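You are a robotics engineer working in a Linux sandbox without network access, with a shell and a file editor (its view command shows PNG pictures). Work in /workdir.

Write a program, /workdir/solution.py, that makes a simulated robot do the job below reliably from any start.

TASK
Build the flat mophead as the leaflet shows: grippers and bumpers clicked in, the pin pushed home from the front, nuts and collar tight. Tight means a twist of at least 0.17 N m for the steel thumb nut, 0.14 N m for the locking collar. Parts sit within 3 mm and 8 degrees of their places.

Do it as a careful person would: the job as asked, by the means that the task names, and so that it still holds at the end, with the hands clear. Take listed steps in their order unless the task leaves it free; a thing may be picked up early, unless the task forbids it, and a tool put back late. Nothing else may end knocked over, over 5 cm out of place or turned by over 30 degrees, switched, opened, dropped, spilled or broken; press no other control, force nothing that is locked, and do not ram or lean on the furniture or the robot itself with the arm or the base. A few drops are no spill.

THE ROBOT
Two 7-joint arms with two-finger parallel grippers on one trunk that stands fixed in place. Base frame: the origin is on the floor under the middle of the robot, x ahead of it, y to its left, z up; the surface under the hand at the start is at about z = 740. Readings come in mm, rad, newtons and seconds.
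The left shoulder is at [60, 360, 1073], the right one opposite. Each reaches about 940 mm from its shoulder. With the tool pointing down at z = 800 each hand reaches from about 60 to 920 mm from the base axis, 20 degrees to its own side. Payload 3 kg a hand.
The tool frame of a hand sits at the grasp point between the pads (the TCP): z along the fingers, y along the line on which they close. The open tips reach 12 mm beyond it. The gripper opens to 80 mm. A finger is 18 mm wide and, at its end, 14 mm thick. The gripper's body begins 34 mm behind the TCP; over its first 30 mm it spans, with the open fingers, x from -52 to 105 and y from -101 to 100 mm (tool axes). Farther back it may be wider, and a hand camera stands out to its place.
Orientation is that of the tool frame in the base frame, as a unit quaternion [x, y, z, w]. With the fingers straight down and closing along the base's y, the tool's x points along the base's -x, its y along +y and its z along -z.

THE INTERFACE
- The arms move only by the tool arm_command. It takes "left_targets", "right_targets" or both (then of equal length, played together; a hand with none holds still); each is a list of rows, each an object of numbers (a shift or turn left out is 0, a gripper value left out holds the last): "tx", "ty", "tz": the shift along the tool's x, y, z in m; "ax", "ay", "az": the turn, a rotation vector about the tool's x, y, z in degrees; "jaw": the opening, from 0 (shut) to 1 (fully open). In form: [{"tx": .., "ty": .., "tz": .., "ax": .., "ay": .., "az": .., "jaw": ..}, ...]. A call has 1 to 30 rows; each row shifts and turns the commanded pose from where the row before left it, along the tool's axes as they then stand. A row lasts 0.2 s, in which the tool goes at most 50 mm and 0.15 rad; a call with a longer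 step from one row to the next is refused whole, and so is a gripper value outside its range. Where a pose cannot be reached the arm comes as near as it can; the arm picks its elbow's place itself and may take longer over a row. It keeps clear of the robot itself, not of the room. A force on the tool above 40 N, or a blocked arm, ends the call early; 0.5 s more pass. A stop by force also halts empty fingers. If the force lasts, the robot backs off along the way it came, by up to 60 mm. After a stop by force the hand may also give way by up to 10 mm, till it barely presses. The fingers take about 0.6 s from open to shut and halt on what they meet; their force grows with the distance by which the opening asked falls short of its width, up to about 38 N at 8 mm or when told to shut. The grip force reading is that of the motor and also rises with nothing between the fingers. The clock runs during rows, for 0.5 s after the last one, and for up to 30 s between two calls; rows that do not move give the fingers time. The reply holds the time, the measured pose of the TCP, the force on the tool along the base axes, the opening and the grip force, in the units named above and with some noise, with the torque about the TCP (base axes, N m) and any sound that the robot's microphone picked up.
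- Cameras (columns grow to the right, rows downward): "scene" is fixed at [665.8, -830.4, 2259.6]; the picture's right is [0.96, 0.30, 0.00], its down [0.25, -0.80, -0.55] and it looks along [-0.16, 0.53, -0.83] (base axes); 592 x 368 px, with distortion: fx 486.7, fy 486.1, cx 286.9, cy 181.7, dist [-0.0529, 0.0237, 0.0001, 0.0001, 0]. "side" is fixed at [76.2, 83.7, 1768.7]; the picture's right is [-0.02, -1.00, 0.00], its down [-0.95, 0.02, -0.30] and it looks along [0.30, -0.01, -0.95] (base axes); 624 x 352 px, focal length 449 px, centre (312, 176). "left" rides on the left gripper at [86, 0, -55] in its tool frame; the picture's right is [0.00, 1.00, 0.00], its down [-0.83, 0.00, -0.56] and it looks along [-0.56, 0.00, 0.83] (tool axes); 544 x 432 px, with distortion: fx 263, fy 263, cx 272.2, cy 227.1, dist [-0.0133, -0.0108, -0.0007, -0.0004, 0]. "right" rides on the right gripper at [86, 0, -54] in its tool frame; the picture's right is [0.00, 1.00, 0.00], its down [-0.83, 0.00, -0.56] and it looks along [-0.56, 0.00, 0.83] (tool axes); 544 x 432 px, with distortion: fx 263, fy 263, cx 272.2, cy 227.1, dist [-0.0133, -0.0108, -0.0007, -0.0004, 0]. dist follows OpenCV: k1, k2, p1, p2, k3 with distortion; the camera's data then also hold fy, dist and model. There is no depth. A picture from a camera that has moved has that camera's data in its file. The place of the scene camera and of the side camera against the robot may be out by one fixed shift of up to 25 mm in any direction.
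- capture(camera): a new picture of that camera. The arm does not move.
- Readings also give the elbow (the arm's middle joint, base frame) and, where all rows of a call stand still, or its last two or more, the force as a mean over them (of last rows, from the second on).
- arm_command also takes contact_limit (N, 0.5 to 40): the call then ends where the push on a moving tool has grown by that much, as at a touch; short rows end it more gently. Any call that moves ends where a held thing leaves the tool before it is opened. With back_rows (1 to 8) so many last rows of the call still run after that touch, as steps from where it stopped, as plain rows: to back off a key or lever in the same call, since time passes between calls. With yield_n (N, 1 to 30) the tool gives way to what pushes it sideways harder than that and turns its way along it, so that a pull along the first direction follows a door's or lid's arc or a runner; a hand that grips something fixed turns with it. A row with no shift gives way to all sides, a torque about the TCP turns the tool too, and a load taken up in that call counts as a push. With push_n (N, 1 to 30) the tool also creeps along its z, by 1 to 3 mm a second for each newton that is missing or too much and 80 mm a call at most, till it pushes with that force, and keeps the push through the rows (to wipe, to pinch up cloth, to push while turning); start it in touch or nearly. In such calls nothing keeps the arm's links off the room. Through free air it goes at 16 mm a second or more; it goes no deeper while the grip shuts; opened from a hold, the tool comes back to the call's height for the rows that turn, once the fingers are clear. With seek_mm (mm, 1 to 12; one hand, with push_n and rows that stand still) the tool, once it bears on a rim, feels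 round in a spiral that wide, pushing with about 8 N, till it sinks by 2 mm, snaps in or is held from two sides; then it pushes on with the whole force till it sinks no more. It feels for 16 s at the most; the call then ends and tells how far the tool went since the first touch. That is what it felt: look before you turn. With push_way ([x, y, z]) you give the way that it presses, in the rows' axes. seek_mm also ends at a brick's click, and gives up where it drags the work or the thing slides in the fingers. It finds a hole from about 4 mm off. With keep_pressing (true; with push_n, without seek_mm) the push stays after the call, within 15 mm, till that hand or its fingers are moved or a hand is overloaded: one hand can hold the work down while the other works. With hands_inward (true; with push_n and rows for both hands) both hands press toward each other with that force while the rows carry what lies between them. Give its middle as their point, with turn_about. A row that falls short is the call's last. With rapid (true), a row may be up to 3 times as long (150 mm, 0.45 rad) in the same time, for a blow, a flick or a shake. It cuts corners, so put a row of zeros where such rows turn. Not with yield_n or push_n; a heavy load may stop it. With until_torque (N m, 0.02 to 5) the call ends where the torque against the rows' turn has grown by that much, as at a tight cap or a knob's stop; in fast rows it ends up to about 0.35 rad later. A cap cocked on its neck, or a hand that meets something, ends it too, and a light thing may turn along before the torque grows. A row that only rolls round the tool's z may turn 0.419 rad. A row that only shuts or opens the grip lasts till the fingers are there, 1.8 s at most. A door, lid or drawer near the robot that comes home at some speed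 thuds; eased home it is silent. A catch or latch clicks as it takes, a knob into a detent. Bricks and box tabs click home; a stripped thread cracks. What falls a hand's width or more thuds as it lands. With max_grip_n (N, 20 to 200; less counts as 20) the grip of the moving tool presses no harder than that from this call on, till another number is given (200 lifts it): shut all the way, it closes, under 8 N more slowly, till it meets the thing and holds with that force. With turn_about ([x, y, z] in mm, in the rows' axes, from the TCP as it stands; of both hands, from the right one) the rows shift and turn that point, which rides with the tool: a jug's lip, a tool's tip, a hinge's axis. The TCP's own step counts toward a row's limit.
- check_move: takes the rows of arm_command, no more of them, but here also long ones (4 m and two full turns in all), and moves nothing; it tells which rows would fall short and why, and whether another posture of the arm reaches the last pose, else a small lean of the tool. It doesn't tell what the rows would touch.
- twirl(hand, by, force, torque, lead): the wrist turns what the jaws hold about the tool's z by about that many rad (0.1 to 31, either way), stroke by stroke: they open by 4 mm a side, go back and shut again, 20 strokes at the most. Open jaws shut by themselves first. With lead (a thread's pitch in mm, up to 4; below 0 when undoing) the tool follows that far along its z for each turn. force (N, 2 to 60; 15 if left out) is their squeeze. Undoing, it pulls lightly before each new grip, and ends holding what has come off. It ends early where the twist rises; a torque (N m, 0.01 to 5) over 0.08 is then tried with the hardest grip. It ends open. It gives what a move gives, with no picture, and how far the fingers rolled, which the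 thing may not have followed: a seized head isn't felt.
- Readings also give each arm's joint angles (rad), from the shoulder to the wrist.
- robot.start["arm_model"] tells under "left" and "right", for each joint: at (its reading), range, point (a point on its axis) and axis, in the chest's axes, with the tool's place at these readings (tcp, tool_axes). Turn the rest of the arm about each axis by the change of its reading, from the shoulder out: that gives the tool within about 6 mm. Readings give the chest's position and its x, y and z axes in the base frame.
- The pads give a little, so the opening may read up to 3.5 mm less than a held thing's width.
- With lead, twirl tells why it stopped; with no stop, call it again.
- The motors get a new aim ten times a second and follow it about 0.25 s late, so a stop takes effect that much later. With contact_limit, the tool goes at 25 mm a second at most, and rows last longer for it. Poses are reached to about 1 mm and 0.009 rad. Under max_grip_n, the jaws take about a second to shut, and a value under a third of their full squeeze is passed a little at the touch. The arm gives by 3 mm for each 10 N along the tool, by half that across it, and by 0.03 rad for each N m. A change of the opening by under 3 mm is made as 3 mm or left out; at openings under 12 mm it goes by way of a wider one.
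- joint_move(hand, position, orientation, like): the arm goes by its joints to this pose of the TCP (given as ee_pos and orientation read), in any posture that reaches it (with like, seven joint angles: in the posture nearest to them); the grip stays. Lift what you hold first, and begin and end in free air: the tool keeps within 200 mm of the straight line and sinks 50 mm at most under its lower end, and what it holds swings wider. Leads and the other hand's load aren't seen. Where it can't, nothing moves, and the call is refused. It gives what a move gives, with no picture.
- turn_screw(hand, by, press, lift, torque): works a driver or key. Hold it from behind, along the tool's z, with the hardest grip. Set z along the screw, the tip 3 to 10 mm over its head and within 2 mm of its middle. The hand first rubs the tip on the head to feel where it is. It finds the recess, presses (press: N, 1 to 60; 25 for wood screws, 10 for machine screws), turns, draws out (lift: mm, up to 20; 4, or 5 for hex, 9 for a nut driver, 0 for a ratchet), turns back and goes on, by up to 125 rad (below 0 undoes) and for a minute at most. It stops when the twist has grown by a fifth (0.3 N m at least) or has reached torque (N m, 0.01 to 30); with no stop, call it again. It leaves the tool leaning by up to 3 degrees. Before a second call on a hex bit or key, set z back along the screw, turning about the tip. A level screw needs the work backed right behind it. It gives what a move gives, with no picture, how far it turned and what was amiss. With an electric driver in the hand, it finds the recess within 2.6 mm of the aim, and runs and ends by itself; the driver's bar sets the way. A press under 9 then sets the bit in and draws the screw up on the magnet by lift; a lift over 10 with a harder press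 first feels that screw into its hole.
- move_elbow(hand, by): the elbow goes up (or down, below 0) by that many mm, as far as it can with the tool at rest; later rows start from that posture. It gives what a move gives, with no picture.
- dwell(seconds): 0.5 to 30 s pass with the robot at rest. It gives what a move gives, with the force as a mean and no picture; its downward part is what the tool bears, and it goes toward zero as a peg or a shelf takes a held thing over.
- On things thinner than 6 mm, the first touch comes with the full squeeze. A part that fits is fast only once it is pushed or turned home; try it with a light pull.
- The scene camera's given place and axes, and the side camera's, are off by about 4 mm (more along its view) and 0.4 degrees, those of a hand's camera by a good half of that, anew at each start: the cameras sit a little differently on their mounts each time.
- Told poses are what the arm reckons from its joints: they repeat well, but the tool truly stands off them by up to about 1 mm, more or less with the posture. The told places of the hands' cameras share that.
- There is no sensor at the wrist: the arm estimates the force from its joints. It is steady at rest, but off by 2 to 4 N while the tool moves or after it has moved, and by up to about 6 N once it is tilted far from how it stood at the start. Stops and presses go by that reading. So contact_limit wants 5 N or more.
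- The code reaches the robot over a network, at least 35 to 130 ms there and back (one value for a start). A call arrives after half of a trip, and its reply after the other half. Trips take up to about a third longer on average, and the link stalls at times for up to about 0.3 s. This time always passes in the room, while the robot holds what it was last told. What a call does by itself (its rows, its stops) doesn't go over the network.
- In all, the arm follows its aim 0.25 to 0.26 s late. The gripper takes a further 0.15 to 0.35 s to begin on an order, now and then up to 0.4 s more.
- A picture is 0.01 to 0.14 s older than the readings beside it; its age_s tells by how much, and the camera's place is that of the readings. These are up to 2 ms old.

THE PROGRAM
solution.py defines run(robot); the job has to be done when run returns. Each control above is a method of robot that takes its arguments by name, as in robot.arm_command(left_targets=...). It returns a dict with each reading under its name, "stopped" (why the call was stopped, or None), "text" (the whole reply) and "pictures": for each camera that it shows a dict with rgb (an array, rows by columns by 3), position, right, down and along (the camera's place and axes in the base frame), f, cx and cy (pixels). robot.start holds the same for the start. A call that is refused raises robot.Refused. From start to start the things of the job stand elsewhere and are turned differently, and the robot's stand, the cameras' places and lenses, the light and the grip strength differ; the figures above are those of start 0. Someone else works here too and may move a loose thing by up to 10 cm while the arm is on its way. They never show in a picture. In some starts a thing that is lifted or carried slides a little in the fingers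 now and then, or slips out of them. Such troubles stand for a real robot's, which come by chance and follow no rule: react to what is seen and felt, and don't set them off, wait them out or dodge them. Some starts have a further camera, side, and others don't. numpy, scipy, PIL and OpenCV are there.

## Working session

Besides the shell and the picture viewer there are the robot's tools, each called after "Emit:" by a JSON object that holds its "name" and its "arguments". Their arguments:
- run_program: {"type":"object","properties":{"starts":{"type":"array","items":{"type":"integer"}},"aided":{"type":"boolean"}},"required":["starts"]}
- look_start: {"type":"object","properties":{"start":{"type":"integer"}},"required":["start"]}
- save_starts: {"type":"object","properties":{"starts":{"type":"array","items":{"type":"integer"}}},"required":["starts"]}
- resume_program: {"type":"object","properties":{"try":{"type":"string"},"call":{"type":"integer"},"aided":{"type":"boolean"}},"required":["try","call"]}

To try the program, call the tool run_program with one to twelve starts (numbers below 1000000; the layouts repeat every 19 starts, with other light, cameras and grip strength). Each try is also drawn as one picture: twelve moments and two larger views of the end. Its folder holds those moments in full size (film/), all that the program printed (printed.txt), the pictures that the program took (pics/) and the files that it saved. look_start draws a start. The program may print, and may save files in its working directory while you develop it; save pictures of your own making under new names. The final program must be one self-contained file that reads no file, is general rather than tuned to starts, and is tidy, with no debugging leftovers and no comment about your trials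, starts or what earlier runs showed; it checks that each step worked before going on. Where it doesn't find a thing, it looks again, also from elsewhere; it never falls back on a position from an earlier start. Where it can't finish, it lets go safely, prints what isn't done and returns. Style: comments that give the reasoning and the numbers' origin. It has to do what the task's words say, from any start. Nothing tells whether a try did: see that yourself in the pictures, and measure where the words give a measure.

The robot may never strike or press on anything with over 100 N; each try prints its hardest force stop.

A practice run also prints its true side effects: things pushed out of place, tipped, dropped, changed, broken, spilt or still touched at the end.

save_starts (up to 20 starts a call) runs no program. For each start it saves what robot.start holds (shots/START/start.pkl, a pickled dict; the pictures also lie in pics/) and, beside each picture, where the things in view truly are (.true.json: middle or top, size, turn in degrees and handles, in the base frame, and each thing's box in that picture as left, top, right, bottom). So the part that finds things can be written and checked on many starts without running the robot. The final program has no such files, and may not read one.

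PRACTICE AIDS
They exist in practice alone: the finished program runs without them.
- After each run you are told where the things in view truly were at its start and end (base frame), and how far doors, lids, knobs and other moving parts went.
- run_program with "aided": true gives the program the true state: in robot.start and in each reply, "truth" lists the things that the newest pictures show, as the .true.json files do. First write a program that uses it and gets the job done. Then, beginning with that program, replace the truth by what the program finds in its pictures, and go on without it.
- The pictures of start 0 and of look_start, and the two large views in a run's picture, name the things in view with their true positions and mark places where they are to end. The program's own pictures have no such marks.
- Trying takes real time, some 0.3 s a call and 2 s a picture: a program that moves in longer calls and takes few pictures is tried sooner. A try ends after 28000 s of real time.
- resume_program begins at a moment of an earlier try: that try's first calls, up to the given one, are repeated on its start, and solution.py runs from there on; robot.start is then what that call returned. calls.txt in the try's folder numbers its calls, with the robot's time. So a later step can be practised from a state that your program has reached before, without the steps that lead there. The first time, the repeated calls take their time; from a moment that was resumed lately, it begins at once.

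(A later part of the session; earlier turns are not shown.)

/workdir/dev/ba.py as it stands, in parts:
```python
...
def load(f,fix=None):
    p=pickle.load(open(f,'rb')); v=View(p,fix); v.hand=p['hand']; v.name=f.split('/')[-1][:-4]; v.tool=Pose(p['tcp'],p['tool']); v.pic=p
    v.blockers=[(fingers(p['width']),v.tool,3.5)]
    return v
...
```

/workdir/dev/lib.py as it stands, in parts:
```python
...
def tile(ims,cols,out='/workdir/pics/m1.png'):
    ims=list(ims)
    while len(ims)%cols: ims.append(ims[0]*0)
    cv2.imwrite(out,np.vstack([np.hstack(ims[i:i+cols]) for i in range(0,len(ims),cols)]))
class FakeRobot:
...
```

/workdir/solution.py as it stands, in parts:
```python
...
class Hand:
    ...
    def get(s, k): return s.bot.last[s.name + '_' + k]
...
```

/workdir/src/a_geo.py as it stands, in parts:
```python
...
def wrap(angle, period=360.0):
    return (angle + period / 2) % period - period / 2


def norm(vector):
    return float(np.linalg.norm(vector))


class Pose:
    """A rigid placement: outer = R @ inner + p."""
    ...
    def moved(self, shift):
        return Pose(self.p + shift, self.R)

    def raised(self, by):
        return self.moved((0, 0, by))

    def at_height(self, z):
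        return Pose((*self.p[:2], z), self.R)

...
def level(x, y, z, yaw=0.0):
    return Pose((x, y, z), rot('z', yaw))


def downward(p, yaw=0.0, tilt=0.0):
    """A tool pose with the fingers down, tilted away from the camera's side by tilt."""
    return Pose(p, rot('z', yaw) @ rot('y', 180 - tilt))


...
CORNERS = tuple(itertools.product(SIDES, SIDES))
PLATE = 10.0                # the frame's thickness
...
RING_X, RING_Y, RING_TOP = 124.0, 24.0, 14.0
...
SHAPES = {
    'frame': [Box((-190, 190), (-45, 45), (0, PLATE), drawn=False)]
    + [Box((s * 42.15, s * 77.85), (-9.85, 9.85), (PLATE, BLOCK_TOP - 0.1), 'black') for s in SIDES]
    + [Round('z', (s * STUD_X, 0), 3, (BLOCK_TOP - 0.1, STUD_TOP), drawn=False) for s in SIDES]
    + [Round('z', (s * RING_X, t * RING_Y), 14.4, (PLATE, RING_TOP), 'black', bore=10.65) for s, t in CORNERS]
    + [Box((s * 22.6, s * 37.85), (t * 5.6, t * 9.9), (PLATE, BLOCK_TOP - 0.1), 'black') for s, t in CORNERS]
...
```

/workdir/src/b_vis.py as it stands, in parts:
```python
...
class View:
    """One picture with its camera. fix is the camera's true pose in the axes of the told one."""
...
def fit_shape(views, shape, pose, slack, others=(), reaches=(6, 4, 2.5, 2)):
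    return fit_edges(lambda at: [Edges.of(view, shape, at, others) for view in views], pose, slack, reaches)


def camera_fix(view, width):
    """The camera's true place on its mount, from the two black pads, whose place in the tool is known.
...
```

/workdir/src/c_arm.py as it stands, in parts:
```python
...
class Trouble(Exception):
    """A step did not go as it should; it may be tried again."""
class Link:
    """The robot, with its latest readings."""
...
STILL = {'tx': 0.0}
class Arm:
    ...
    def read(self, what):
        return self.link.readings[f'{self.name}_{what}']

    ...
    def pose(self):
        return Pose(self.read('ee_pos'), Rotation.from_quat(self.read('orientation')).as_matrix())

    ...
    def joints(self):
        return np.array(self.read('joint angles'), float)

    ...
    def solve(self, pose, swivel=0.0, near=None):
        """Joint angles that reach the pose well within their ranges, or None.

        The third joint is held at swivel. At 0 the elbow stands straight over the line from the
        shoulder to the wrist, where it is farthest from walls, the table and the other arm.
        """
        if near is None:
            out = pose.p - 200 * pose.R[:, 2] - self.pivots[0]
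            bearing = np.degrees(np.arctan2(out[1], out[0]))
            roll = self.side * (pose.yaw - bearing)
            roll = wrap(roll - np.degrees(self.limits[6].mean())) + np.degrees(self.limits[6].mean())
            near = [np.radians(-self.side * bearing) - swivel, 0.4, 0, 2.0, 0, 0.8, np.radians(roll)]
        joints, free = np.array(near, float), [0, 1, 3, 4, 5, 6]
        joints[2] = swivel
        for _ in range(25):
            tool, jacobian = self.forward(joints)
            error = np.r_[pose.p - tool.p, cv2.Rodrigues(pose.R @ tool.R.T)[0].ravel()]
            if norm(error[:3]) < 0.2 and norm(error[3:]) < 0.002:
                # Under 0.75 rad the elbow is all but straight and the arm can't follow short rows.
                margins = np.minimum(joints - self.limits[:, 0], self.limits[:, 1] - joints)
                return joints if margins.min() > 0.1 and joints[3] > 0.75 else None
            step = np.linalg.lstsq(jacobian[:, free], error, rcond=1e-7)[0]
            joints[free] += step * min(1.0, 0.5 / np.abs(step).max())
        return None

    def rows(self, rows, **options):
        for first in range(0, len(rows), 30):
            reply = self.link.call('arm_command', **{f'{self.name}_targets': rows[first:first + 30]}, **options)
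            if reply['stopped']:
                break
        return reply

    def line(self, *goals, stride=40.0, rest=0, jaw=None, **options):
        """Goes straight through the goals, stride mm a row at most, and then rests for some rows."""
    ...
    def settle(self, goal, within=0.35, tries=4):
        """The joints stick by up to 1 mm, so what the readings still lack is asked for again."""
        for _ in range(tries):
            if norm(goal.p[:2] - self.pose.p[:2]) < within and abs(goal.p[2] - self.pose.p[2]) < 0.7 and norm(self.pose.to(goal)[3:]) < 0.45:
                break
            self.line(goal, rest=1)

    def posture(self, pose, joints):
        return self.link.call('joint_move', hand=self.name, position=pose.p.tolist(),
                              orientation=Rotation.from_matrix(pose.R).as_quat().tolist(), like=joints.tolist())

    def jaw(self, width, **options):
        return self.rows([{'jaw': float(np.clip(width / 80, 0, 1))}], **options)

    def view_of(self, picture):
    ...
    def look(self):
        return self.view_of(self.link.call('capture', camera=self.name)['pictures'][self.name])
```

```bash
cd /workdir; mkdir -p exp; cat > dev/build.sh <<'E'
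#!/bin/bash
# usage: build.sh exp/file.py  -> solution.py = src a..c + exp/common.py + file
cd /workdir; cat src/a_geo.py src/b_vis.py src/c_arm.py exp/common.py "$1" > solution.py; python3 -m py_compile solution.py
E
chmod +x dev/build.sh
cat > exp/common.py <<'E'


import pickle
np.set_printoptions(precision=2, suppress=True, linewidth=200)
KIND = {'bare mop frame': 'frame', 'cloth gripper': 'gripper', 'end bumper': 'bumper', 'swivel fork': 'fork', 'saddle clamp': 'clamp',
        'steel thumb nut': 'nut', 'pole socket': 'socket', 'pivot pin': 'pin', 'locking collar': 'collar'}
def extra(rep):
    skip = ('left_', 'right_', 'chest', 'time_s', 'left joints', 'right joints')
    return ' | '.join(l for l in rep['text'].split('\n') if not l.startswith(skip))
def truths(rep):
    t = rep.get('truth') or []
    if isinstance(t, dict): t = t.get('things', [])
    return t
def true_poses(rep, kind):
    out = []
    for t in truths(rep):
        if KIND.get(t['name'], t['name']) == kind: out.append(level(t['centre'][0], t['centre'][1], 740, t['yaw']))
    return out
def say(tag, arm, rep):
    print(f"{tag}: t{rep['time_s']} {arm.pose} F{arm.force} M{np.array(arm.read('moment'))} w{arm.width} g{arm.read('gripper_force')} {extra(rep)}")
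N = [0]
def keep(view, name):
    N[0] += 1
    pickle.dump((view.rgb, view.camera.p, view.camera.R, view.focal, view.centre, view.dist, view.tool.p, view.tool.R), open(f'v{N[0]:03d}_{name}.pkl', 'wb'))
def setup(robot):
    link = Link(robot); L, R = Arm(link, 'left'), Arm(link, 'right')
    for a in (L, R):
        a.fix, share = camera_fix(a.view_of(robot.start['pictures'][a.name]), a.width)
    return link, L, R
def jump(arm, pose, tag='jump'):
    q = arm.solve(pose)
    if q is None: raise Trouble(f'no IK {pose}')
    rep = arm.posture(pose, q)
    if tag: say(tag, arm, rep); print('    dq', arm.joints - q)
    return rep
E
cat > exp/e1.py <<'E'

def run(robot):
    link, L, R = setup(robot)
    print(type(robot.start['truth']), str(robot.start['truth'])[:300])
    frame = true_poses(robot.start, 'frame')[0]
    grippers = true_poses(robot.start, 'gripper')
    jump(R, downward((300, -520, 1000), -30))
    yaw = wrap(frame.yaw + 90, 180)
    for k, (s, t) in enumerate(CORNERS[2:]):
        g = grippers[k + 1]
        jump(L, downward(g.p + (0, 0, 55), yaw))
        say('open', L, L.jaw(50))
        v = L.look(); keep(v, 'g')
        f = fit_shape([v], SHAPES['gripper'], g, (4, 4, 1, 0, 0, 0))
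        print('gripper', g, f.pose, f.share, f.count, f.spread)
        grasp = downward((*f.pose.p[:2], 740 + 13.5), yaw)
        L.line(grasp.raised(15)); L.settle(grasp.raised(15))
        say('down', L, L.line(grasp, rest=2))
        say('shut', L, L.jaw(0))
        v = L.look(); keep(v, 'held0')
        f = fit_shape([v], SHAPES['gripper'], f.pose, (2, 2, 1, 0, 0, 0))
        inhand = v.tool.inv @ f.pose
        print('in hand', inhand, f.share, f.count, f.spread)
        say('up', L, L.line(grasp.raised(70)))
        seat = frame @ level(s * RING_X, t * RING_Y, PLATE - 1.5)
        hover = downward(seat.p + (0, 0, 13.5 + 22), yaw)
        jump(L, hover.raised(40))
        L.line(hover, rest=1)
        for i in range(2):
            v = L.look(); keep(v, 'hover')
            held = v.tool @ inhand
            ff = fit_shape([v], SHAPES['frame'], frame, (3, 3, 1.5, 0.3, 0.3, 1), [(SHAPES['gripper'], held)])
            fh = fit_shape([v], SHAPES['gripper'], held, (1, 1, 1, 0, 0, 0))
            frame = ff.pose
            seat = frame @ level(s * RING_X, t * RING_Y, PLATE)
            print('frame', ff.pose, ff.share, ff.count, ff.spread, 'held', v.tool.inv @ fh.pose, fh.share, fh.count, 'off', fh.pose.p - seat.p)
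            goal = L.pose.moved(np.r_[(seat.p - fh.pose.p)[:2], 0]).at_height(hover.p[2] - 10)
            L.line(goal, rest=1); L.settle(goal)
            say('aligned', L, link.readings)
        say('touch', L, L.line(goal.raised(-14), stride=3, contact_limit=6))
        v = L.look(); keep(v, 'touch')
        say('push', L, L.rows([STILL] * 10, push_n=15))
        say('push', L, L.rows([STILL] * 10, push_n=28))
        v = L.look(); keep(v, 'pushed')
        say('open', L, L.jaw(45))
        say('up', L, L.line(L.pose.raised(45)))
        v = L.look(); keep(v, 'after')
        f = fit_shape([v], SHAPES['gripper'], seat, (2, 2, 3, 0, 0, 0))
        ff = fit_shape([v], SHAPES['frame'], frame, (3, 3, 1.5, 0.3, 0.3, 1), [(SHAPES['gripper'], f.pose)])
        print('after', ff.pose.inv @ f.pose, f.share, ff.pose)
E
dev/build.sh exp/e1.py
```

```text
(no output)
```

Emit:
{"name": "run_program", "arguments": {"starts": [0], "aided": true}}

```text
start 0: the program crashed; ended at 0 s after 0 calls; force stops 0; side effects: none; picture: runs/008_start0/film.png
truly, at the start (base frame, mm): bare mop frame middle [452.0, 61.0, 766.0], turned -91.0 degrees; saddle clamp middle [314.0, 389.0, 748.0], turned 39.0 degrees; saddle clamp middle [305.0, 249.0, 748.0], turned 17.0 degrees; swivel fork middle [318.0, 138.0, 762.0], turned -41.0 degrees; pole socket middle [361.0, -133.0, 788.0], turned 131.0 degrees; pivot pin middle [331.0, -73.0, 747.0], turned 109.0 degrees; cloth gripper middle [394.0, 444.0, 747.0], turned 74.0 degrees; cloth gripper middle [376.0, 315.0, 747.0], turned 101.0 degrees; cloth gripper middle [312.0, 329.0, 747.0], turned -178.0 degrees; cloth gripper middle [458.0, 347.0, 747.0], turned 117.0 degrees; end bumper middle [553.0,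 333.0, 748.0], turned 123.0 degrees; steel thumb nut middle [402.0, -190.0, 747.0], turned 62.0 degrees; end bumper middle [586.0, -251.0, 748.0], turned -95.0 degrees; steel thumb nut middle [468.0, -308.0, 747.0], turned -82.0 degrees; locking collar middle [545.0, -37.0, 751.0], turned 72.0 degrees; leaflet middle [743.0, 25.0, 873.0], turned -90.0 degrees
truly, at the end (base frame, mm): bare mop frame middle [452.0, 61.0, 766.0], turned -91.0 degrees; saddle clamp middle [314.0, 389.0, 748.0], turned 39.0 degrees; saddle clamp middle [305.0, 249.0, 748.0], turned 17.0 degrees; swivel fork middle [318.0, 138.0, 762.0], turned -41.0 degrees; pole socket middle [361.0, -133.0, 788.0], turned 131.0 degrees; pivot pin middle [331.0, -73.0, 747.0], turned 109.0 degrees; cloth gripper middle [394.0, 444.0, 747.0], turned 74.0 degrees; cloth gripper middle [376.0, 315.0, 747.0], turned 101.0 degrees; cloth gripper middle [312.0, 329.0, 747.0], turned -178.0 degrees; cloth gripper middle [458.0, 347.0, 747.0], turned 117.0 degrees; end bumper middle [553.0, 333.0, 748.0], turned 123.0 degrees; steel thumb nut middle [402.0, -190.0, 747.0], turned 62.0 degrees; end bumper middle [586.0, -251.0, 748.0], turned -95.0 degrees; steel thumb nut middle [468.0, -308.0, 747.0], turned -82.0 degrees; locking collar middle [545.0, -37.0, 751.0], turned 72.0 degrees; leaflet middle [743.0, 25.0, 873.0], turned -90.0 degrees
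<class 'list'> [{'name': 'bare mop frame', 'centre': [452.0, 61.0, 766.0], 'size': [380.0, 90.0, 52.0], 'yaw': -91.0, 'tilt': 0, 'foot_top_z': [740.0, 791.0]}, {'name': 'saddle clamp', 'centre': [314.0, 389.0, 748.0], 'size': [53.0, 29.0, 17.0], 'yaw': 39.0, 'tilt': 0, 'foot_top_z': [740.0, 757.0]}, {'name': 'sadd
Traceback (most recent call last):
  File "solution.py", line 623, in run
    jump(R, downward((300, -520, 1000), -30))
    ~~~~^^^^^^^^^^^^^^^^^^^^^^^^^^^^^^^^^^^^^
  File "solution.py", line 613, in jump
    if q is None: raise Trouble(f'no IK {pose}')
                  ^^^^^^^^^^^^^^^^^^^^^^^^^^^^^^
<run_path>.Trouble: no IK (300.0, -520.0, 1000.0; yaw -30.0, lean 0.0)
```

```bash
cd /workdir; cat > dev/t7.py <<'E'
exec(open('/workdir/dev/lib.py').read())
np.set_printoptions(precision=2, suppress=True, linewidth=200)
r=FakeRobot(0); r.Refused=Exception
link=Link(r); L,R=Arm(link,'left'),Arm(link,'right')
print(L.limits.T, R.limits.T)
for arm in (R,):
  for z in (760,850,1000):
    print('z',z)
    for x in range(850,250,-50):
        print(x,' '.join(('%4.1f'%q[3] if (q:=arm.solve(downward((x,y,z),0))) is not None else '  --') for y in range(500,-600,-100)))
E
python3 dev/t7.py
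```

```text
[[-2.86 -1.73 -2.86  0.1  -2.86 -0.58 -3.65]
 [ 2.86  1.73  2.86  3.04  2.86  3.12  2.08]] [[-2.86 -1.73 -2.86  0.1  -2.86 -0.58 -3.65]
 [ 2.86  1.73  2.86  3.04  2.86  3.12  2.08]]
z 760
850   --   --   --   --   --   --   --   --  0.8  0.8   --
800   --   --   --   --   --   --  0.9  1.2  1.3  1.3  1.2
750   --   --   --   --   --  1.0  1.3  1.5  1.6  1.6  1.5
700   --   --   --   --  0.8  1.3  1.6  1.7  1.8  1.8  1.8
650   --   --   --   --  1.2  1.6  1.8  1.9  2.0  2.0  2.0
600   --   --   --  1.0  1.5  1.8  2.0  2.1  2.2  2.2  2.2
550   --   --   --  1.3  1.7  2.0  2.2  2.3  2.4  2.4  2.3
500   --   --   --  1.5  1.8  2.1  2.3  2.5  2.5  2.5  2.5
450   --   --  1.1  1.6  2.0  2.2  2.5  2.6  2.7  2.7  2.6
400   --   --  1.3  1.8  2.1  2.4  2.6  2.7  2.8  2.8  2.8
350   --   --  1.4  1.9  2.2  2.5  2.7  2.9   --   --  2.9
300   --   --  1.5  2.0  2.3  2.6  2.8   --   --   --   --
z 850
850   --   --   --   --   --   --   --   --  0.9  0.9   --
800   --   --   --   --   --   --  1.0  1.2  1.3  1.3  1.3
750   --   --   --   --   --  1.0  1.4  1.5  1.6  1.6  1.6
700   --   --   --   --  0.9  1.4  1.6  1.8  1.9  1.9  1.8
650   --   --   --   --  1.3  1.6  1.8  2.0  2.1  2.1  2.0
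600   --   --   --  1.0  1.5  1.8  2.0  2.2  2.2  2.3  2.2
550   --   --   --  1.3  1.7  2.0  2.2  2.3  2.4  2.4  2.4
500   --   --  0.9  1.5  1.9  2.2  2.4  2.5  2.6  2.6  2.5
450   --   --  1.1  1.7  2.0  2.3  2.5  2.7  2.7  2.8  2.7
400   --   --  1.3  1.8  2.1  2.4  2.6  2.8  2.9  2.9  2.8
350   --   --  1.5  1.9  2.2  2.5  2.8   --   --   --   --
300   --  0.8  1.6  2.0  2.3  2.6  2.9   --   --   --   --
z 1000
850   --   --   --   --   --   --   --   --   --   --   --
800   --   --   --   --   --   --  0.8  1.1  1.2  1.2  1.1
750   --   --   --   --   --  0.9  1.3  1.5  1.5  1.5  1.5
700   --   --   --   --   --  1.3  1.6  1.7  1.8  1.8  1.7
650   --   --   --   --  1.2  1.5  1.8  1.9  2.0  2.0  1.9
600   --   --   --  0.9  1.4  1.8  2.0  2.1  2.2  2.2  2.1
550   --   --   --  1.2  1.6  1.9  2.1  2.3  2.3  2.4  2.3
500   --   --   --  1.4  1.8  2.1  2.3  2.4  2.5  2.5  2.5
450   --   --  1.0  1.6  2.0  2.2  2.4  2.6  2.7  2.7  2.6
400   --   --  1.2  1.7  2.1  2.3  2.6  2.7  2.8  2.8  2.7
350   --   --  1.4  1.8  2.2  2.5  2.7  2.8  2.9   --  2.9
300   --   --  1.5  1.9  2.3  2.5  2.8   --   --   --   --
```

```bash
cd /workdir; cat > dev/truth.py <<'E'
import glob,json
def all_truth(i):
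    out=[]
    for f in glob.glob(f'/workdir/shots/{i}/pics/*.true.json'):
        for t in json.load(open(f))['things']:
            if not any(u['name']==t['name'] and u['centre']==t['centre'] for u in out): out.append(t)
    return out
E
cat > dev/t7.py <<'E'
exec(open('/workdir/dev/lib.py').read())
exec(open('/workdir/dev/truth.py').read())
np.set_printoptions(precision=2, suppress=True, linewidth=200)
for i in range(19):
    r=FakeRobot(i); r.Refused=Exception
    link=Link(r); L,R=Arm(link,'left'),Arm(link,'right')
    T=all_truth(i)
    fr=[t for t in T if 'frame' in t['name']][0]
    F=level(*fr['centre'],wrap(fr['yaw']+90,180)-90)
    d=lambda p:(round(norm(np.array(p[:2])-L.pivots[0][:2])),round(norm(np.array(p[:2])-R.pivots[0][:2])))
    print(i,len(T),L.pivots[0].round(),'frame',fr['centre'][:2],d(F.p),'Lend',d(F((-176,0,0))),'Rend',d(F((176,0,0))),[(t['name'].split()[-1],t['centre'][:2],d(t['centre'])) for t in T if min(d(t['centre']))<310 or min(d(t['centre']))>730 and 'leaf' not in t['name']])
E
python3 dev/t7.py
```

```text
0 16 [  60.  360. 1073.] frame [452.0, 61.0] (493, 575) Lend (414, 716) Rend (614, 460) [('clamp', [314.0, 389.0], (256, 791)), ('clamp', [305.0, 249.0], (269, 656)), ('gripper', [312.0, 329.0], (254, 734))]
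1 16 [  60.  360. 1073.] frame [564.0, -13.0] (627, 612) Lend (514, 703) Rend (765, 562) []
2 16 [  60.  360. 1073.] frame [550.0, 40.0] (585, 632) Lend (526, 765) Rend (686, 525) []
3 16 [  60.  360. 1073.] frame [519.0, 4.0] (581, 586) Lend (505, 716) Rend (694, 485) []
4 16 [  60.  360. 1073.] frame [610.0, 23.0] (645, 670) Lend (570, 782) Rend (754, 591) [('fork', [746.0, 56.0], (750, 802)), ('collar', [750.0, -105.0], (832, 736))]
5 16 [  60.  360. 1073.] frame [613.0, 61.0] (629, 695) Lend (573, 818) Rend (724, 599) [('collar', [729.0, 27.0], (747, 773))]
6 16 [  60.  360. 1073.] frame [665.0, 126.0] (649, 776) Lend (581, 877) Rend (753, 705) [('clamp', [804.0, 206.0], (760, 935)), ('bumper', [784.0, -163.0], (893, 750)), ('collar', [808.0, 90.0], (795, 873))]
7 16 [  60.  360. 1073.] frame [645.0, 38.0] (668, 707) Lend (597, 815) Rend (773, 631) [('clamp', [785.0, -38.0], (827, 793)), ('fork', [751.0, 112.0], (734, 837)), ('bumper', [827.0, -245.0], (977, 775))]
8 16 [  60.  360. 1073.] frame [615.0, 56.0] (633, 694) Lend (555, 801) Rend (745, 619) [('clamp', [755.0, 115.0], (737, 842)), ('collar', [747.0, 5.0], (773, 778))]
9 16 [  60.  360. 1073.] frame [552.0, 10.0] (604, 615) Lend (522, 735) Rend (720, 529) []
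10 16 [  60.  360. 1073.] frame [585.0, 36.0] (617, 658) Lend (546, 777) Rend (725, 569) []
11 16 [  60.  360. 1073.] frame [500.0, 8.0] (564, 574) Lend (463, 692) Rend (695, 492) []
12 16 [  60.  360. 1073.] frame [522.0, -10.0] (592, 579) Lend (504, 702) Rend (713, 491) []
13 16 [  60.  360. 1073.] frame [599.0, -12.0] (655, 642) Lend (585, 760) Rend (760, 554) [('bumper', [797.0, -262.0], (964, 743))]
14 16 [  60.  360. 1073.] frame [653.0, 64.0] (663, 729) Lend (620, 854) Rend (746, 629) [('clamp', [788.0, 124.0], (765, 874)), ('clamp', [802.0, -324.0], (1009, 743)), ('fork', [793.0, 206.0], (749, 926)), ('bumper', [807.0, 331.0], (748, 1017)), ('bumper', [838.0, -216.0], (968, 791)), ('collar', [801.0, -15.0], (831, 817))]
15 16 [  60.  360. 1073.] frame [649.0, 88.0] (649, 740) Lend (612, 868) Rend (727, 635) [('socket', [811.0, -142.0], (903, 782)), ('bumper', [802.0, 347.0], (742, 1025)), ('collar', [754.0, -55.0], (809, 758))]
16 16 [  60.  360. 1073.] frame [624.0, 92.0] (624, 723) Lend (542, 822) Rend (741, 657) [('clamp', [793.0, 446.0], (738, 1089)), ('collar', [758.0, -1.0], (786, 785))]
17 16 [  60.  360. 1073.] frame [645.0, 10.0] (682, 692) Lend (608, 798) Rend (789, 619) [('clamp', [796.0, -1.0], (820, 819)), ('fork', [816.0, 177.0], (778, 927)), ('bumper', [799.0, 303.0], (742, 993)), ('collar', [764.0, -79.0], (830, 758))]
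18 16 [  60.  360. 1073.] frame [658.0, 20.0] (688, 708) Lend (620, 816) Rend (790, 632) [('clamp', [803.0, -17.0], (833, 818)), ('fork', [765.0, 134.0], (741, 861)), ('collar', [804.0, -84.0], (867, 793))]
```

```bash
cd /workdir; sed -i 's/jump(R, downward((300, -520, 1000), -30))/jump(R, downward((400, -520, 1000), -30))/' exp/e1.py; sed -i 's/g = grippers\[k + 1\]/g = grippers[[1,3][k]]/; s/print(type(robot.start.*//' exp/e1.py; dev/build.sh exp/e1.py
```

```text
(no output)
```

Emit:
{"name": "run_program", "arguments": {"starts": [0], "aided": true}}

```text
start 0: the program crashed; ended at 3 s after 1 calls; force stops 0; side effects: none; picture: runs/009_start0/film.png
truly, at the start (base frame, mm): bare mop frame middle [452.0, 61.0, 766.0], turned -91.0 degrees; saddle clamp middle [314.0, 389.0, 748.0], turned 39.0 degrees; saddle clamp middle [305.0, 249.0, 748.0], turned 17.0 degrees; swivel fork middle [318.0, 138.0, 762.0], turned -41.0 degrees; pole socket middle [361.0, -133.0, 788.0], turned 131.0 degrees; pivot pin middle [331.0, -73.0, 747.0], turned 109.0 degrees; cloth gripper middle [394.0, 444.0, 747.0], turned 74.0 degrees; cloth gripper middle [376.0, 315.0, 747.0], turned 101.0 degrees; cloth gripper middle [312.0, 329.0, 747.0], turned -178.0 degrees; cloth gripper middle [458.0, 347.0, 747.0], turned 117.0 degrees; end bumper middle [553.0, 333.0, 748.0], turned 123.0 degrees; steel thumb nut middle [402.0, -190.0, 747.0], turned 62.0 degrees; end bumper middle [586.0, -251.0, 748.0], turned -95.0 degrees; steel thumb nut middle [468.0, -308.0, 747.0], turned -82.0 degrees; locking collar middle [545.0, -37.0, 751.0], turned 72.0 degrees; leaflet middle [743.0, 25.0, 873.0], turned -90.0 degrees
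truly, at the end (base frame, mm): bare mop frame middle [452.0, 61.0, 766.0], turned -91.0 degrees; saddle clamp middle [314.0, 389.0, 748.0], turned 39.0 degrees; saddle clamp middle [305.0, 249.0, 748.0], turned 17.0 degrees; swivel fork middle [318.0, 138.0, 762.0], turned -41.0 degrees; pole socket middle [361.0, -133.0, 788.0], turned 131.0 degrees; pivot pin middle [331.0, -73.0, 747.0], turned 109.0 degrees; cloth gripper middle [394.0, 444.0, 747.0], turned 74.0 degrees; cloth gripper middle [376.0, 315.0, 747.0], turned 101.0 degrees; cloth gripper middle [312.0, 329.0, 747.0], turned -178.0 degrees; cloth gripper middle [458.0, 347.0, 747.0], turned 117.0 degrees; end bumper middle [553.0, 333.0, 748.0], turned 123.0 degrees; steel thumb nut middle [402.0, -190.0, 747.0], turned 62.0 degrees; end bumper middle [586.0, -251.0, 748.0], turned -95.0 degrees; steel thumb nut middle [468.0, -308.0, 747.0], turned -82.0 degrees; locking collar middle [545.0, -37.0, 751.0], turned 72.0 degrees; socket stand middle [470.0, -230.0, 751.0], turned -90.0 degrees
jump: t2.9 (400.9, -519.8, 1000.2; yaw -29.9, lean 0.0) F[ 0.2 -0.5  1.2] M[0.1  0.01 0.17] w80.1 g0.1 
    dq [ 0.01  0.   -0.01 -0.   -0.01 -0.    0.01]
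Traceback (most recent call last):
  File "solution.py", line 627, in run
    jump(L, downward(g.p + (0, 0, 55), yaw))
    ~~~~^^^^^^^^^^^^^^^^^^^^^^^^^^^^^^^^^^^^
  File "solution.py", line 613, in jump
    if q is None: raise Trouble(f'no IK {pose}')
                  ^^^^^^^^^^^^^^^^^^^^^^^^^^^^^^
<run_path>.Trouble: no IK (376.0, 315.0, 795.0; yaw -1.0, lean 0.0)
```

```bash
cd /workdir; python3 - <<'E'
s=open('src/c_arm.py').read()
s=s.replace("return joints if margins.min() > 0.1 and joints[3] > 0.75 else None","return joints if margins.min() > 0.04 and joints[3] > 0.7 else None").replace("Under 0.75 rad","Under 0.7 rad")
open('src/c_arm.py','w').write(s)
E
dev/build.sh exp/e1.py
```

```text
(no output)
```

Emit:
{"name": "run_program", "arguments": {"starts": [0], "aided": true}}

```text
start 0: the program ran to its end; ended at 71 s after 68 calls; force stops 1, the hardest at 40 N; side effects: none; picture: runs/010_start0/film.png
truly, at the start (base frame, mm): bare mop frame middle [452.0, 61.0, 766.0], turned -91.0 degrees; saddle clamp middle [314.0, 389.0, 748.0], turned 39.0 degrees; saddle clamp middle [305.0, 249.0, 748.0], turned 17.0 degrees; swivel fork middle [318.0, 138.0, 762.0], turned -41.0 degrees; pole socket middle [361.0, -133.0, 788.0], turned 131.0 degrees; pivot pin middle [331.0, -73.0, 747.0], turned 109.0 degrees; cloth gripper middle [394.0, 444.0, 747.0], turned 74.0 degrees; cloth gripper middle [376.0, 315.0, 747.0], turned 101.0 degrees; cloth gripper middle [312.0, 329.0, 747.0], turned -178.0 degrees; cloth gripper middle [458.0, 347.0, 747.0], turned 117.0 degrees; end bumper middle [553.0, 333.0, 748.0], turned 123.0 degrees; steel thumb nut middle [402.0, -190.0, 747.0], turned 62.0 degrees; end bumper middle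 [586.0, -251.0, 748.0], turned -95.0 degrees; steel thumb nut middle [468.0, -308.0, 747.0], turned -82.0 degrees; locking collar middle [545.0, -37.0, 751.0], turned 72.0 degrees; leaflet middle [743.0, 25.0, 873.0], turned -90.0 degrees
truly, at the end (base frame, mm): bare mop frame middle [453.0, 61.0, 766.0], turned -91.0 degrees; saddle clamp middle [314.0, 389.0, 748.0], turned 39.0 degrees; saddle clamp middle [305.0, 249.0, 748.0], turned 17.0 degrees; swivel fork middle [318.0, 138.0, 762.0], turned -41.0 degrees; pole socket middle [361.0, -133.0, 788.0], turned 131.0 degrees; pivot pin middle [331.0, -73.0, 747.0], turned 109.0 degrees; cloth gripper middle [394.0, 444.0, 747.0], turned 74.0 degrees; cloth gripper middle [479.0, 184.0, 759.0], turned 100.0 degrees; cloth gripper middle [312.0, 329.0, 747.0], turned -178.0 degrees; cloth gripper middle [431.0, 185.0, 759.0], turned 112.0 degrees; end bumper middle [553.0, 333.0, 748.0], turned 123.0 degrees; steel thumb nut middle [402.0, -190.0, 747.0], turned 62.0 degrees; end bumper middle [586.0, -251.0, 748.0], turned -95.0 degrees; steel thumb nut middle [468.0, -308.0, 747.0], turned -82.0 degrees; locking collar middle [545.0, -37.0, 751.0], turned 72.0 degrees; pin rest middle [342.0, 60.0, 747.0], turned -90.0 degrees
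9; yaw -1.0, lean 0.1) F[-0.1 -0.6 -0.7] M[0.1  0.08 0.01] w44.7 g0.0 
    dq [ 0.02  0.   -0.01 -0.    0.02  0.   -0.02]
open: t40.8 (458.5, 346.9, 795.0; yaw -1.0, lean 0.1) F[ 0.5 -1.4 -0.8] M[ 0.21  0.11 -0.02] w49.6 g0.1 
gripper (458.0, 347.0, 740.0; yaw 117.0, lean 0.0) (457.7, 346.5, 739.5; yaw 117.0, lean 0.0) 1.0 63 [0.16 0.27 0.36 0.   0.   0.  ]
down: t45.9 (457.5, 346.6, 753.7; yaw -1.1, lean 0.4) F[-0.9 -1.3  0.8] M[ 0.21 -0.12  0.  ] w49.6 g0.0 
shut: t47.9 (457.5, 346.5, 753.7; yaw -1.1, lean 0.4) F[-0.9 -1.3  0.6] M[ 0.22 -0.11  0.02] w27.5 g37.6 
in hand (0.5, -0.0, 13.4; yaw -118.1, lean 0.3) 0.9523482322692871 30 [0.26 0.4  0.27 0.   0.   0.  ]
up: t48.9 (457.3, 346.8, 822.5; yaw -1.0, lean 0.3) F[-0.2 -0.5 -1.7] M[ 0.14 -0.05  0.01] w27.5 g37.7 
jump: t50.5 (430.0, 185.0, 824.4; yaw -1.1, lean 0.2) F[-0.3  0.2  0.3] M[-0.03  0.04  0.08] w27.5 g38.1 
    dq [-0.02 -0.    0.02 -0.   -0.    0.    0.  ]
frame (452.5, 61.0, 740.0; yaw -90.9, lean 0.1) 0.9677419066429138 120 [0.1  0.18 0.15 0.27 0.16 0.16] held (0.3, 0.1, 13.6; yaw -118.1, lean 0.3) 0.5483871102333069 17 off [-0.37 -0.01 20.14]
aligned: t56.3 (430.3, 184.9, 774.2; yaw -1.0, lean 0.2) F[ 0.  -0.3  1.5] M[ 0.06  0.01 -0.08] w27.5 g37.5 
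frame (452.4, 60.8, 740.0; yaw -90.9, lean 0.0) 0.8775004148483276 106 [0.12 0.18 0.16 0.24 0.2  0.19] held (0.4, 0.0, 13.7; yaw -118.1, lean 0.3) 0.5747968554496765 17 off [-0.3  -0.49 10.41]
aligned: t61.2 (430.0, 185.8, 775.0; yaw -1.0, lean 0.3) F[-0.1  0.6 -0.8] M[0. 0. 0.] w27.5 g38.4 
touch: t62.5 (430.5, 185.7, 767.5; yaw -1.0, lean 0.2) F[-0.3 -0.1  0.1] M[ 0.06 -0.09  0.06] w27.5 g38.1 stops so far: 1, the hardest at 40 N | stopped in row 4 (left hand): the force on the tool passed its limit at 40 N (the readings are from after the stop); the commanded pose is now the measured one
push: t65.2 (430.8, 185.6, 767.3; yaw -1.0, lean 0.3) F[-4.1  1.8 13.6] M[ 0.07 -0.01  0.03] w27.5 g38.0 stops so far: 1, the hardest at 40 N
push: t67.7 (431.0, 185.5, 767.3; yaw -1.0, lean 0.3) F[-8.7  4.4 30.3] M[0.1  0.04 0.01] w27.5 g37.7 stops so far: 1, the hardest at 40 N
open: t69.6 (431.0, 185.5, 767.3; yaw -1.0, lean 0.2) F[ 0.4 -0.3 -0.5] M[0.06 0.01 0.06] w44.5 g0.0 stops so far: 1, the hardest at 40 N
up: t70.6 (430.3, 185.2, 801.7; yaw -1.0, lean 0.3) F[ 0.1 -0.8 -0.1] M[ 0.02 -0.08 -0.04] w44.5 g0.1 stops so far: 1, the hardest at 40 N
after (-123.7, -24.6, 10.8; yaw 0.1, lean 0.1) 0.9850746393203735 (452.5, 60.7, 740.1; yaw -90.9, lean 0.0)
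```

```bash
cd /workdir; cat runs/010_start0/printed.txt | head -24; ls runs/010_start0; cat runs/010_start0/calls.txt | cut -c1-200 | sed -n 1,40p
```

```text
jump: t2.9 (400.9, -519.8, 1000.2; yaw -29.9, lean 0.0) F[ 0.2 -0.5  1.2] M[0.1  0.01 0.17] w80.1 g0.1 
    dq [ 0.01  0.   -0.01 -0.   -0.01 -0.    0.01]
jump: t4.7 (375.5, 315.0, 794.5; yaw -0.8, lean 0.3) F[0.2 0.2 0.1] M[-0.04  0.13 -0.03] w80.1 g0.0 
    dq [ 0.01 -0.   -0.01  0.   -0.03 -0.    0.03]
open: t5.8 (375.7, 314.7, 794.6; yaw -0.8, lean 0.3) F[ 0.7 -0.1 -0.2] M[ 0.01  0.16 -0.04] w50.0 g0.0 
gripper (376.0, 315.0, 740.0; yaw 101.0, lean 0.0) (375.5, 314.8, 739.3; yaw 101.0, lean 0.0) 1.0 64 [0.09 0.3  0.35 0.   0.   0.  ]
down: t11.7 (375.2, 314.3, 753.3; yaw -1.3, lean 0.3) F[0.1 1.2 0. ] M[-0.11  0.04  0.04] w50.0 g0.0 
shut: t13.5 (375.2, 314.3, 753.4; yaw -1.3, lean 0.3) F[0.2 1.1 0. ] M[-0.09  0.07  0.04] w27.7 g38.4 
in hand (0.4, -0.1, 13.0; yaw -102.3, lean 0.2) 0.9549084305763245 30 [0.17 0.4  0.26 0.   0.   0.  ]
up: t14.6 (375.5, 315.9, 822.8; yaw -0.8, lean 0.4) F[-0.5 -0.4 -1.3] M[ 0.1  -0.03 -0.03] w27.7 g37.9 
jump: t16.1 (478.0, 184.3, 824.2; yaw -1.0, lean 0.1) F[ 0.7  0.5 -0.5] M[-0.03  0.13  0.  ] w27.7 g38.0 
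    dq [-0.03 -0.    0.03  0.   -0.01 -0.    0.01]
frame (452.3, 60.9, 740.3; yaw -90.8, lean 0.1) 0.9644444584846497 217 [0.04 0.11 0.17 0.19 0.11 0.06] held (0.3, -0.0, 13.0; yaw -102.3, lean 0.2) 0.9375 30 off [-0.05  0.53 20.26]
aligned: t22.3 (478.8, 184.4, 774.1; yaw -1.0, lean 0.1) F[-0.9  0.1 -0.6] M[ 0.   -0.06 -0.04] w27.7 g38.0 
frame (452.1, 60.9, 740.1; yaw -90.8, lean 0.2) 0.9846153855323792 192 [0.04 0.13 0.18 0.2  0.11 0.06] held (0.4, -0.1, 12.9; yaw -102.3, lean 0.2) 0.96875 31 off [ 0.47 -0.41 10.93]
aligned: t27.2 (477.8, 185.4, 774.0; yaw -1.0, lean 0.1) F[ 0.   0.6 -0.9] M[ 0.03 -0.01 -0.05] w27.7 g38.1 
touch: t28.7 (478.2, 185.0, 767.2; yaw -1.0, lean 0.1) F[ 0.  -0.1 -0.3] M[ 0.11 -0.02  0.04] w27.7 g37.6 stopped in row 5 (left hand): the force on the tool changed by as much as was asked; the commanded pose now lies on the row's line, as far along as the tool got
push: t31.3 (478.4, 184.9, 767.1; yaw -1.0, lean 0.1) F[-4.9  2.1 15.8] M[0.18 0.04 0.07] w27.7 g37.4 
push: t34.1 (478.9, 184.6, 767.2; yaw -1.0, lean 0.1) F[-8.2  3.9 27. ] M[0.18 0.09 0.07] w27.7 g37.7 
open: t36.0 (478.9, 184.8, 767.2; yaw -1.0, lean 0.1) F[-0.3 -0.7  0.2] M[ 0.13 -0.03  0.  ] w44.7 g0.0 
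up: t37.0 (478.5, 185.0, 802.3; yaw -1.0, lean 0.1) F[ 0.1 -0.4 -0.7] M[ 0.08  0.07 -0.04] w44.7 g0.1 
after (-123.7, 23.8, 10.4; yaw 0.0, lean 0.0) 0.953125 (452.5, 61.0, 740.1; yaw -90.9, lean 0.2)
jump: t39.1 (458.8, 345.8, 794.9; yaw -1.0, lean 0.1) F[-0.1 -0.6 -0.7] M[0.1  0.08 0.01] w44.7 g0.0 
    dq [ 0.02  0.   -0.01 -0.    0.02  0.   -0.02]
calls.txt
film
film.png
pics
printed.txt
solution.py
v001_g.pkl
v002_held0.pkl
v003_hover.pkl
v004_hover.pkl
v005_touch.pkl
v006_pushed.pkl
v007_after.pkl
v008_g.pkl
v009_held0.pkl
v010_hover.pkl
v011_hover.pkl
v012_touch.pkl
v013_pushed.pkl
v014_after.pkl
1 2.9 s joint_move
2 4.7 s joint_move
3 5.8 s arm_command
4 5.9 s capture
5 6.7 s arm_command
6 7.6 s arm_command
7 8.6 s arm_command
8 9.5 s arm_command
9 10.5 s arm_command
10 11.7 s arm_command
11 13.5 s arm_command
12 13.6 s capture
13 14.6 s arm_command
14 16.1 s joint_move
15 17.3 s arm_command
16 17.4 s capture
17 18.4 s arm_command
18 19.4 s arm_command
19 20.4 s arm_command
20 21.3 s arm_command
21 22.3 s arm_command
22 22.3 s capture
23 23.3 s arm_command
24 24.3 s arm_command
25 25.2 s arm_command
26 26.2 s arm_command
27 27.2 s arm_command
28 28.7 s arm_command
29 28.8 s capture
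30 31.3 s arm_command
31 34.1 s arm_command
32 34.2 s capture
33 36.0 s arm_command
34 37.0 s arm_command
35 37.0 s capture
36 39.1 s joint_move
37 40.8 s arm_command
38 40.9 s capture
39 41.8 s arm_command
40 42.8 s arm_command
```

View /workdir/runs/010_start0/film.png

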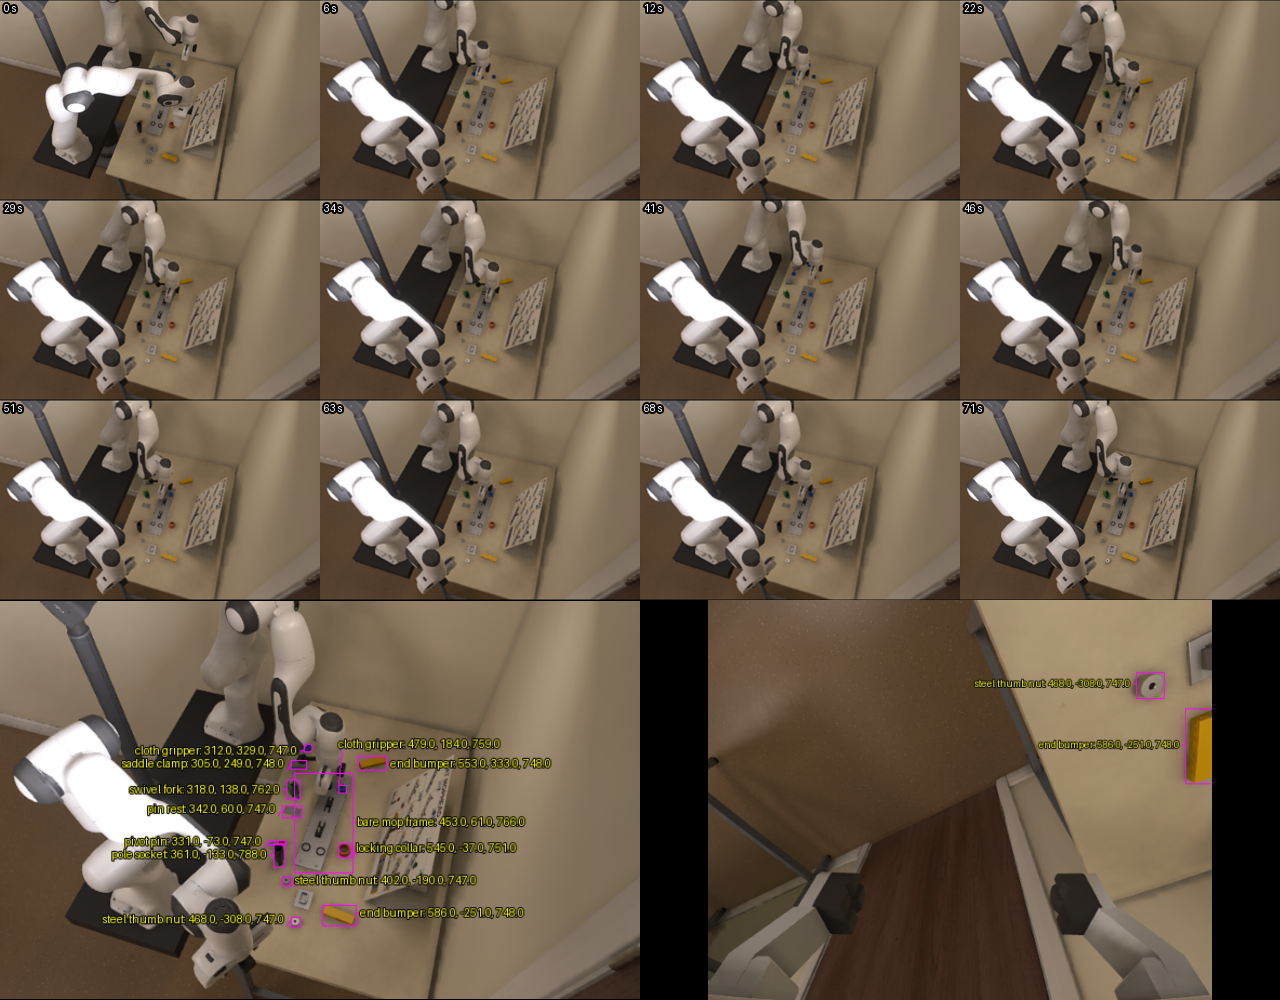

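```bash
cd /workdir; cat >> dev/lib.py <<'E'
np.set_printoptions(precision=2, suppress=True, linewidth=200)
def loadv(f):
    rgb,p,R,focal,centre,dist,tp,tR=pickle.load(open(f,'rb'))
    v=View(dict(rgb=rgb,position=p,right=R[:,0],down=R[:,1],along=R[:,2],f=focal[0],fy=focal[1],cx=centre[0],cy=centre[1],dist=dist))
    v.tool=Pose(tp,tR); return v
def crops(files,box=(172,230,372,400),size=420,cols=3,gamma=0.7):
    ims=[]
    for f in files:
        v=loadv(f); im=(255*(v.rgb[box[1]:box[3],box[0]:box[2],::-1]/255.)**gamma).astype(np.uint8)
        s=size/im.shape[1]; im=cv2.rotate(cv2.resize(im,None,fx=s,fy=s,interpolation=cv2.INTER_CUBIC),cv2.ROTATE_180)
        cv2.putText(im,os.path.basename(f)[:-4],(3,12),0,0.45,(255,255,255),1); ims.append(im)
    tile(ims,cols)
E
cat > dev/crop.py <<'E'
exec(open('/workdir/dev/lib.py').read())
run=glob.glob(f'/workdir/runs/{int(sys.argv[1]):03d}_*')[0]
files=[glob.glob(f'{run}/v{int(n):03d}_*.pkl')[0] for n in sys.argv[2].split(',')]
box=eval(sys.argv[3]) if len(sys.argv)>3 else (172,230,372,400)
crops(files,box,int(sys.argv[4]) if len(sys.argv)>4 else 420,int(sys.argv[5]) if len(sys.argv)>5 else 3)
E
python3 dev/crop.py 10 2,4,5,6,7,12 "(182,220,362,390)"
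```

```text
(no output)
```

View /workdir/pics/m1.png

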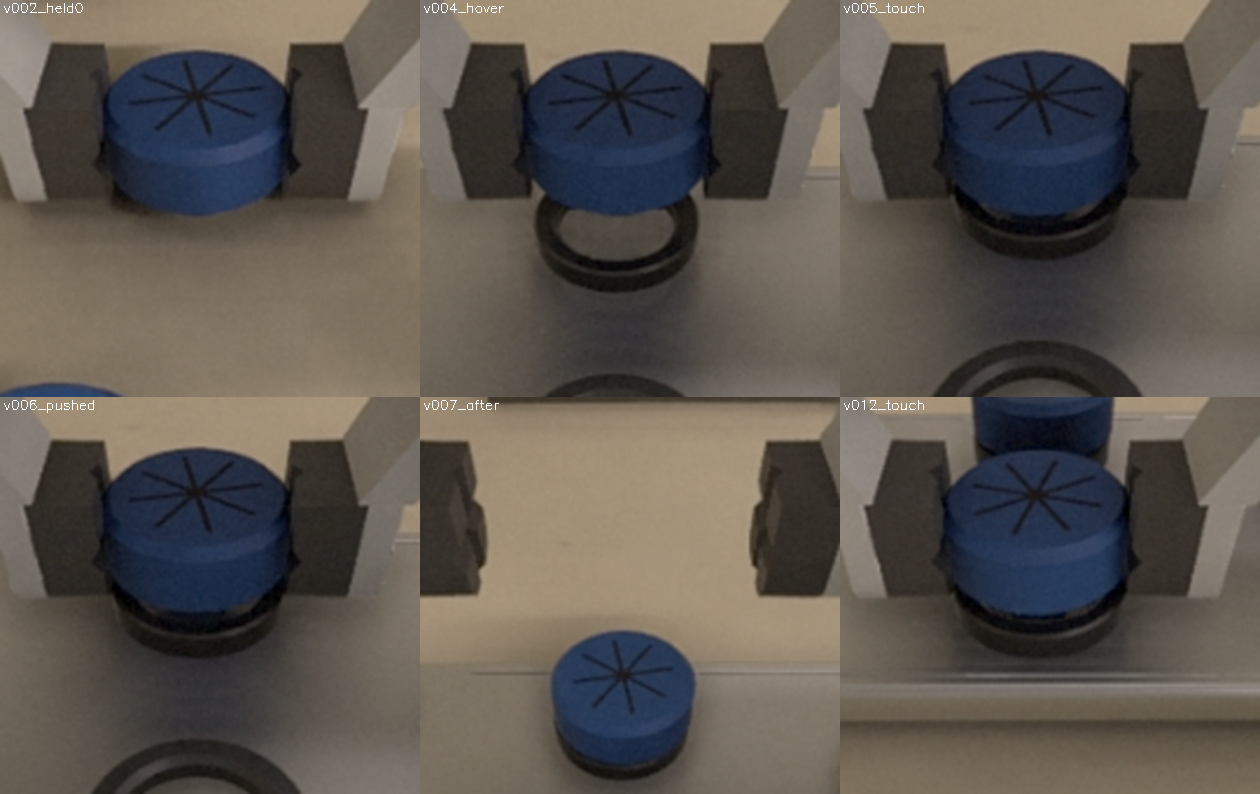

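```bash
cd /workdir; python3 - <<'E'
s=open('exp/common.py').read()
s=s.replace("""        a.fix, share = camera_fix(a.view_of(robot.start['pictures'][a.name]), a.width)
""","""        pic = robot.start.get('pictures', {}).get(a.name) if robot.start['time_s'] == 0 else None
        if pic is None:
            a.fix = Pose(*pickle.load(open(f'/workdir/exp/fix_{START}.pkl', 'rb'))[a.name])
        else:
            a.fix, share = camera_fix(a.view_of(pic), a.width)
""")
s=s.replace("return ' | '.join(l for l in rep['text'].split('\\n') if not l.startswith(skip))","return ' | '.join(l for l in rep['text'].split('\\n') if not l.startswith(skip + ('stops so far',)))")
open('exp/common.py','w').write(s)
E
cat > dev/mkfix.py <<'E'
exec(open('/workdir/dev/lib.py').read())
for i in range(19):
    r=FakeRobot(i); link=Link(r); out={}
    for n in ('left','right'):
        a=Arm(link,n); f,sh=camera_fix(a.view_of(r.start['pictures'][n]),a.width); out[n]=(f.p,f.R)
    pickle.dump(out,open(f'/workdir/exp/fix_{i}.pkl','wb'))
E
python3 dev/mkfix.py
cat > exp/e2.py <<'E'
START = 0
def run(robot):
    link, L, R = setup(robot)
    say('start', L, robot.start)
    L.jaw(0)
    top = downward((478.5, 185, 740 + 11.3 + 14.5 + 12 + 4), -1)
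    L.line(top); 
    say('touch', L, L.line(top.raised(-10), stride=1, contact_limit=5))
    for n in (3, 6, 10, 15, 20, 25, 30):
        say(f'push {n}', L, L.rows([STILL] * 6, push_n=n))
    L.line(top.raised(10)); L.jaw(50)
    v = L.look(); keep(v, 'after')
    frame = level(452.4, 61, 740, -90.9)
    seat = frame @ level(-RING_X, RING_Y, PLATE)
    f = fit_shape([v], SHAPES['gripper'], seat, (2, 2, 3, 0, 0, 0))
    ff = fit_shape([v], SHAPES['frame'], frame, (3, 3, 1.5, 0.3, 0.3, 1), [(SHAPES['gripper'], f.pose)])
    print('after', ff.pose.inv @ f.pose, f.share, ff.pose)
E
dev/build.sh exp/e2.py
```

```text
(no output)
```

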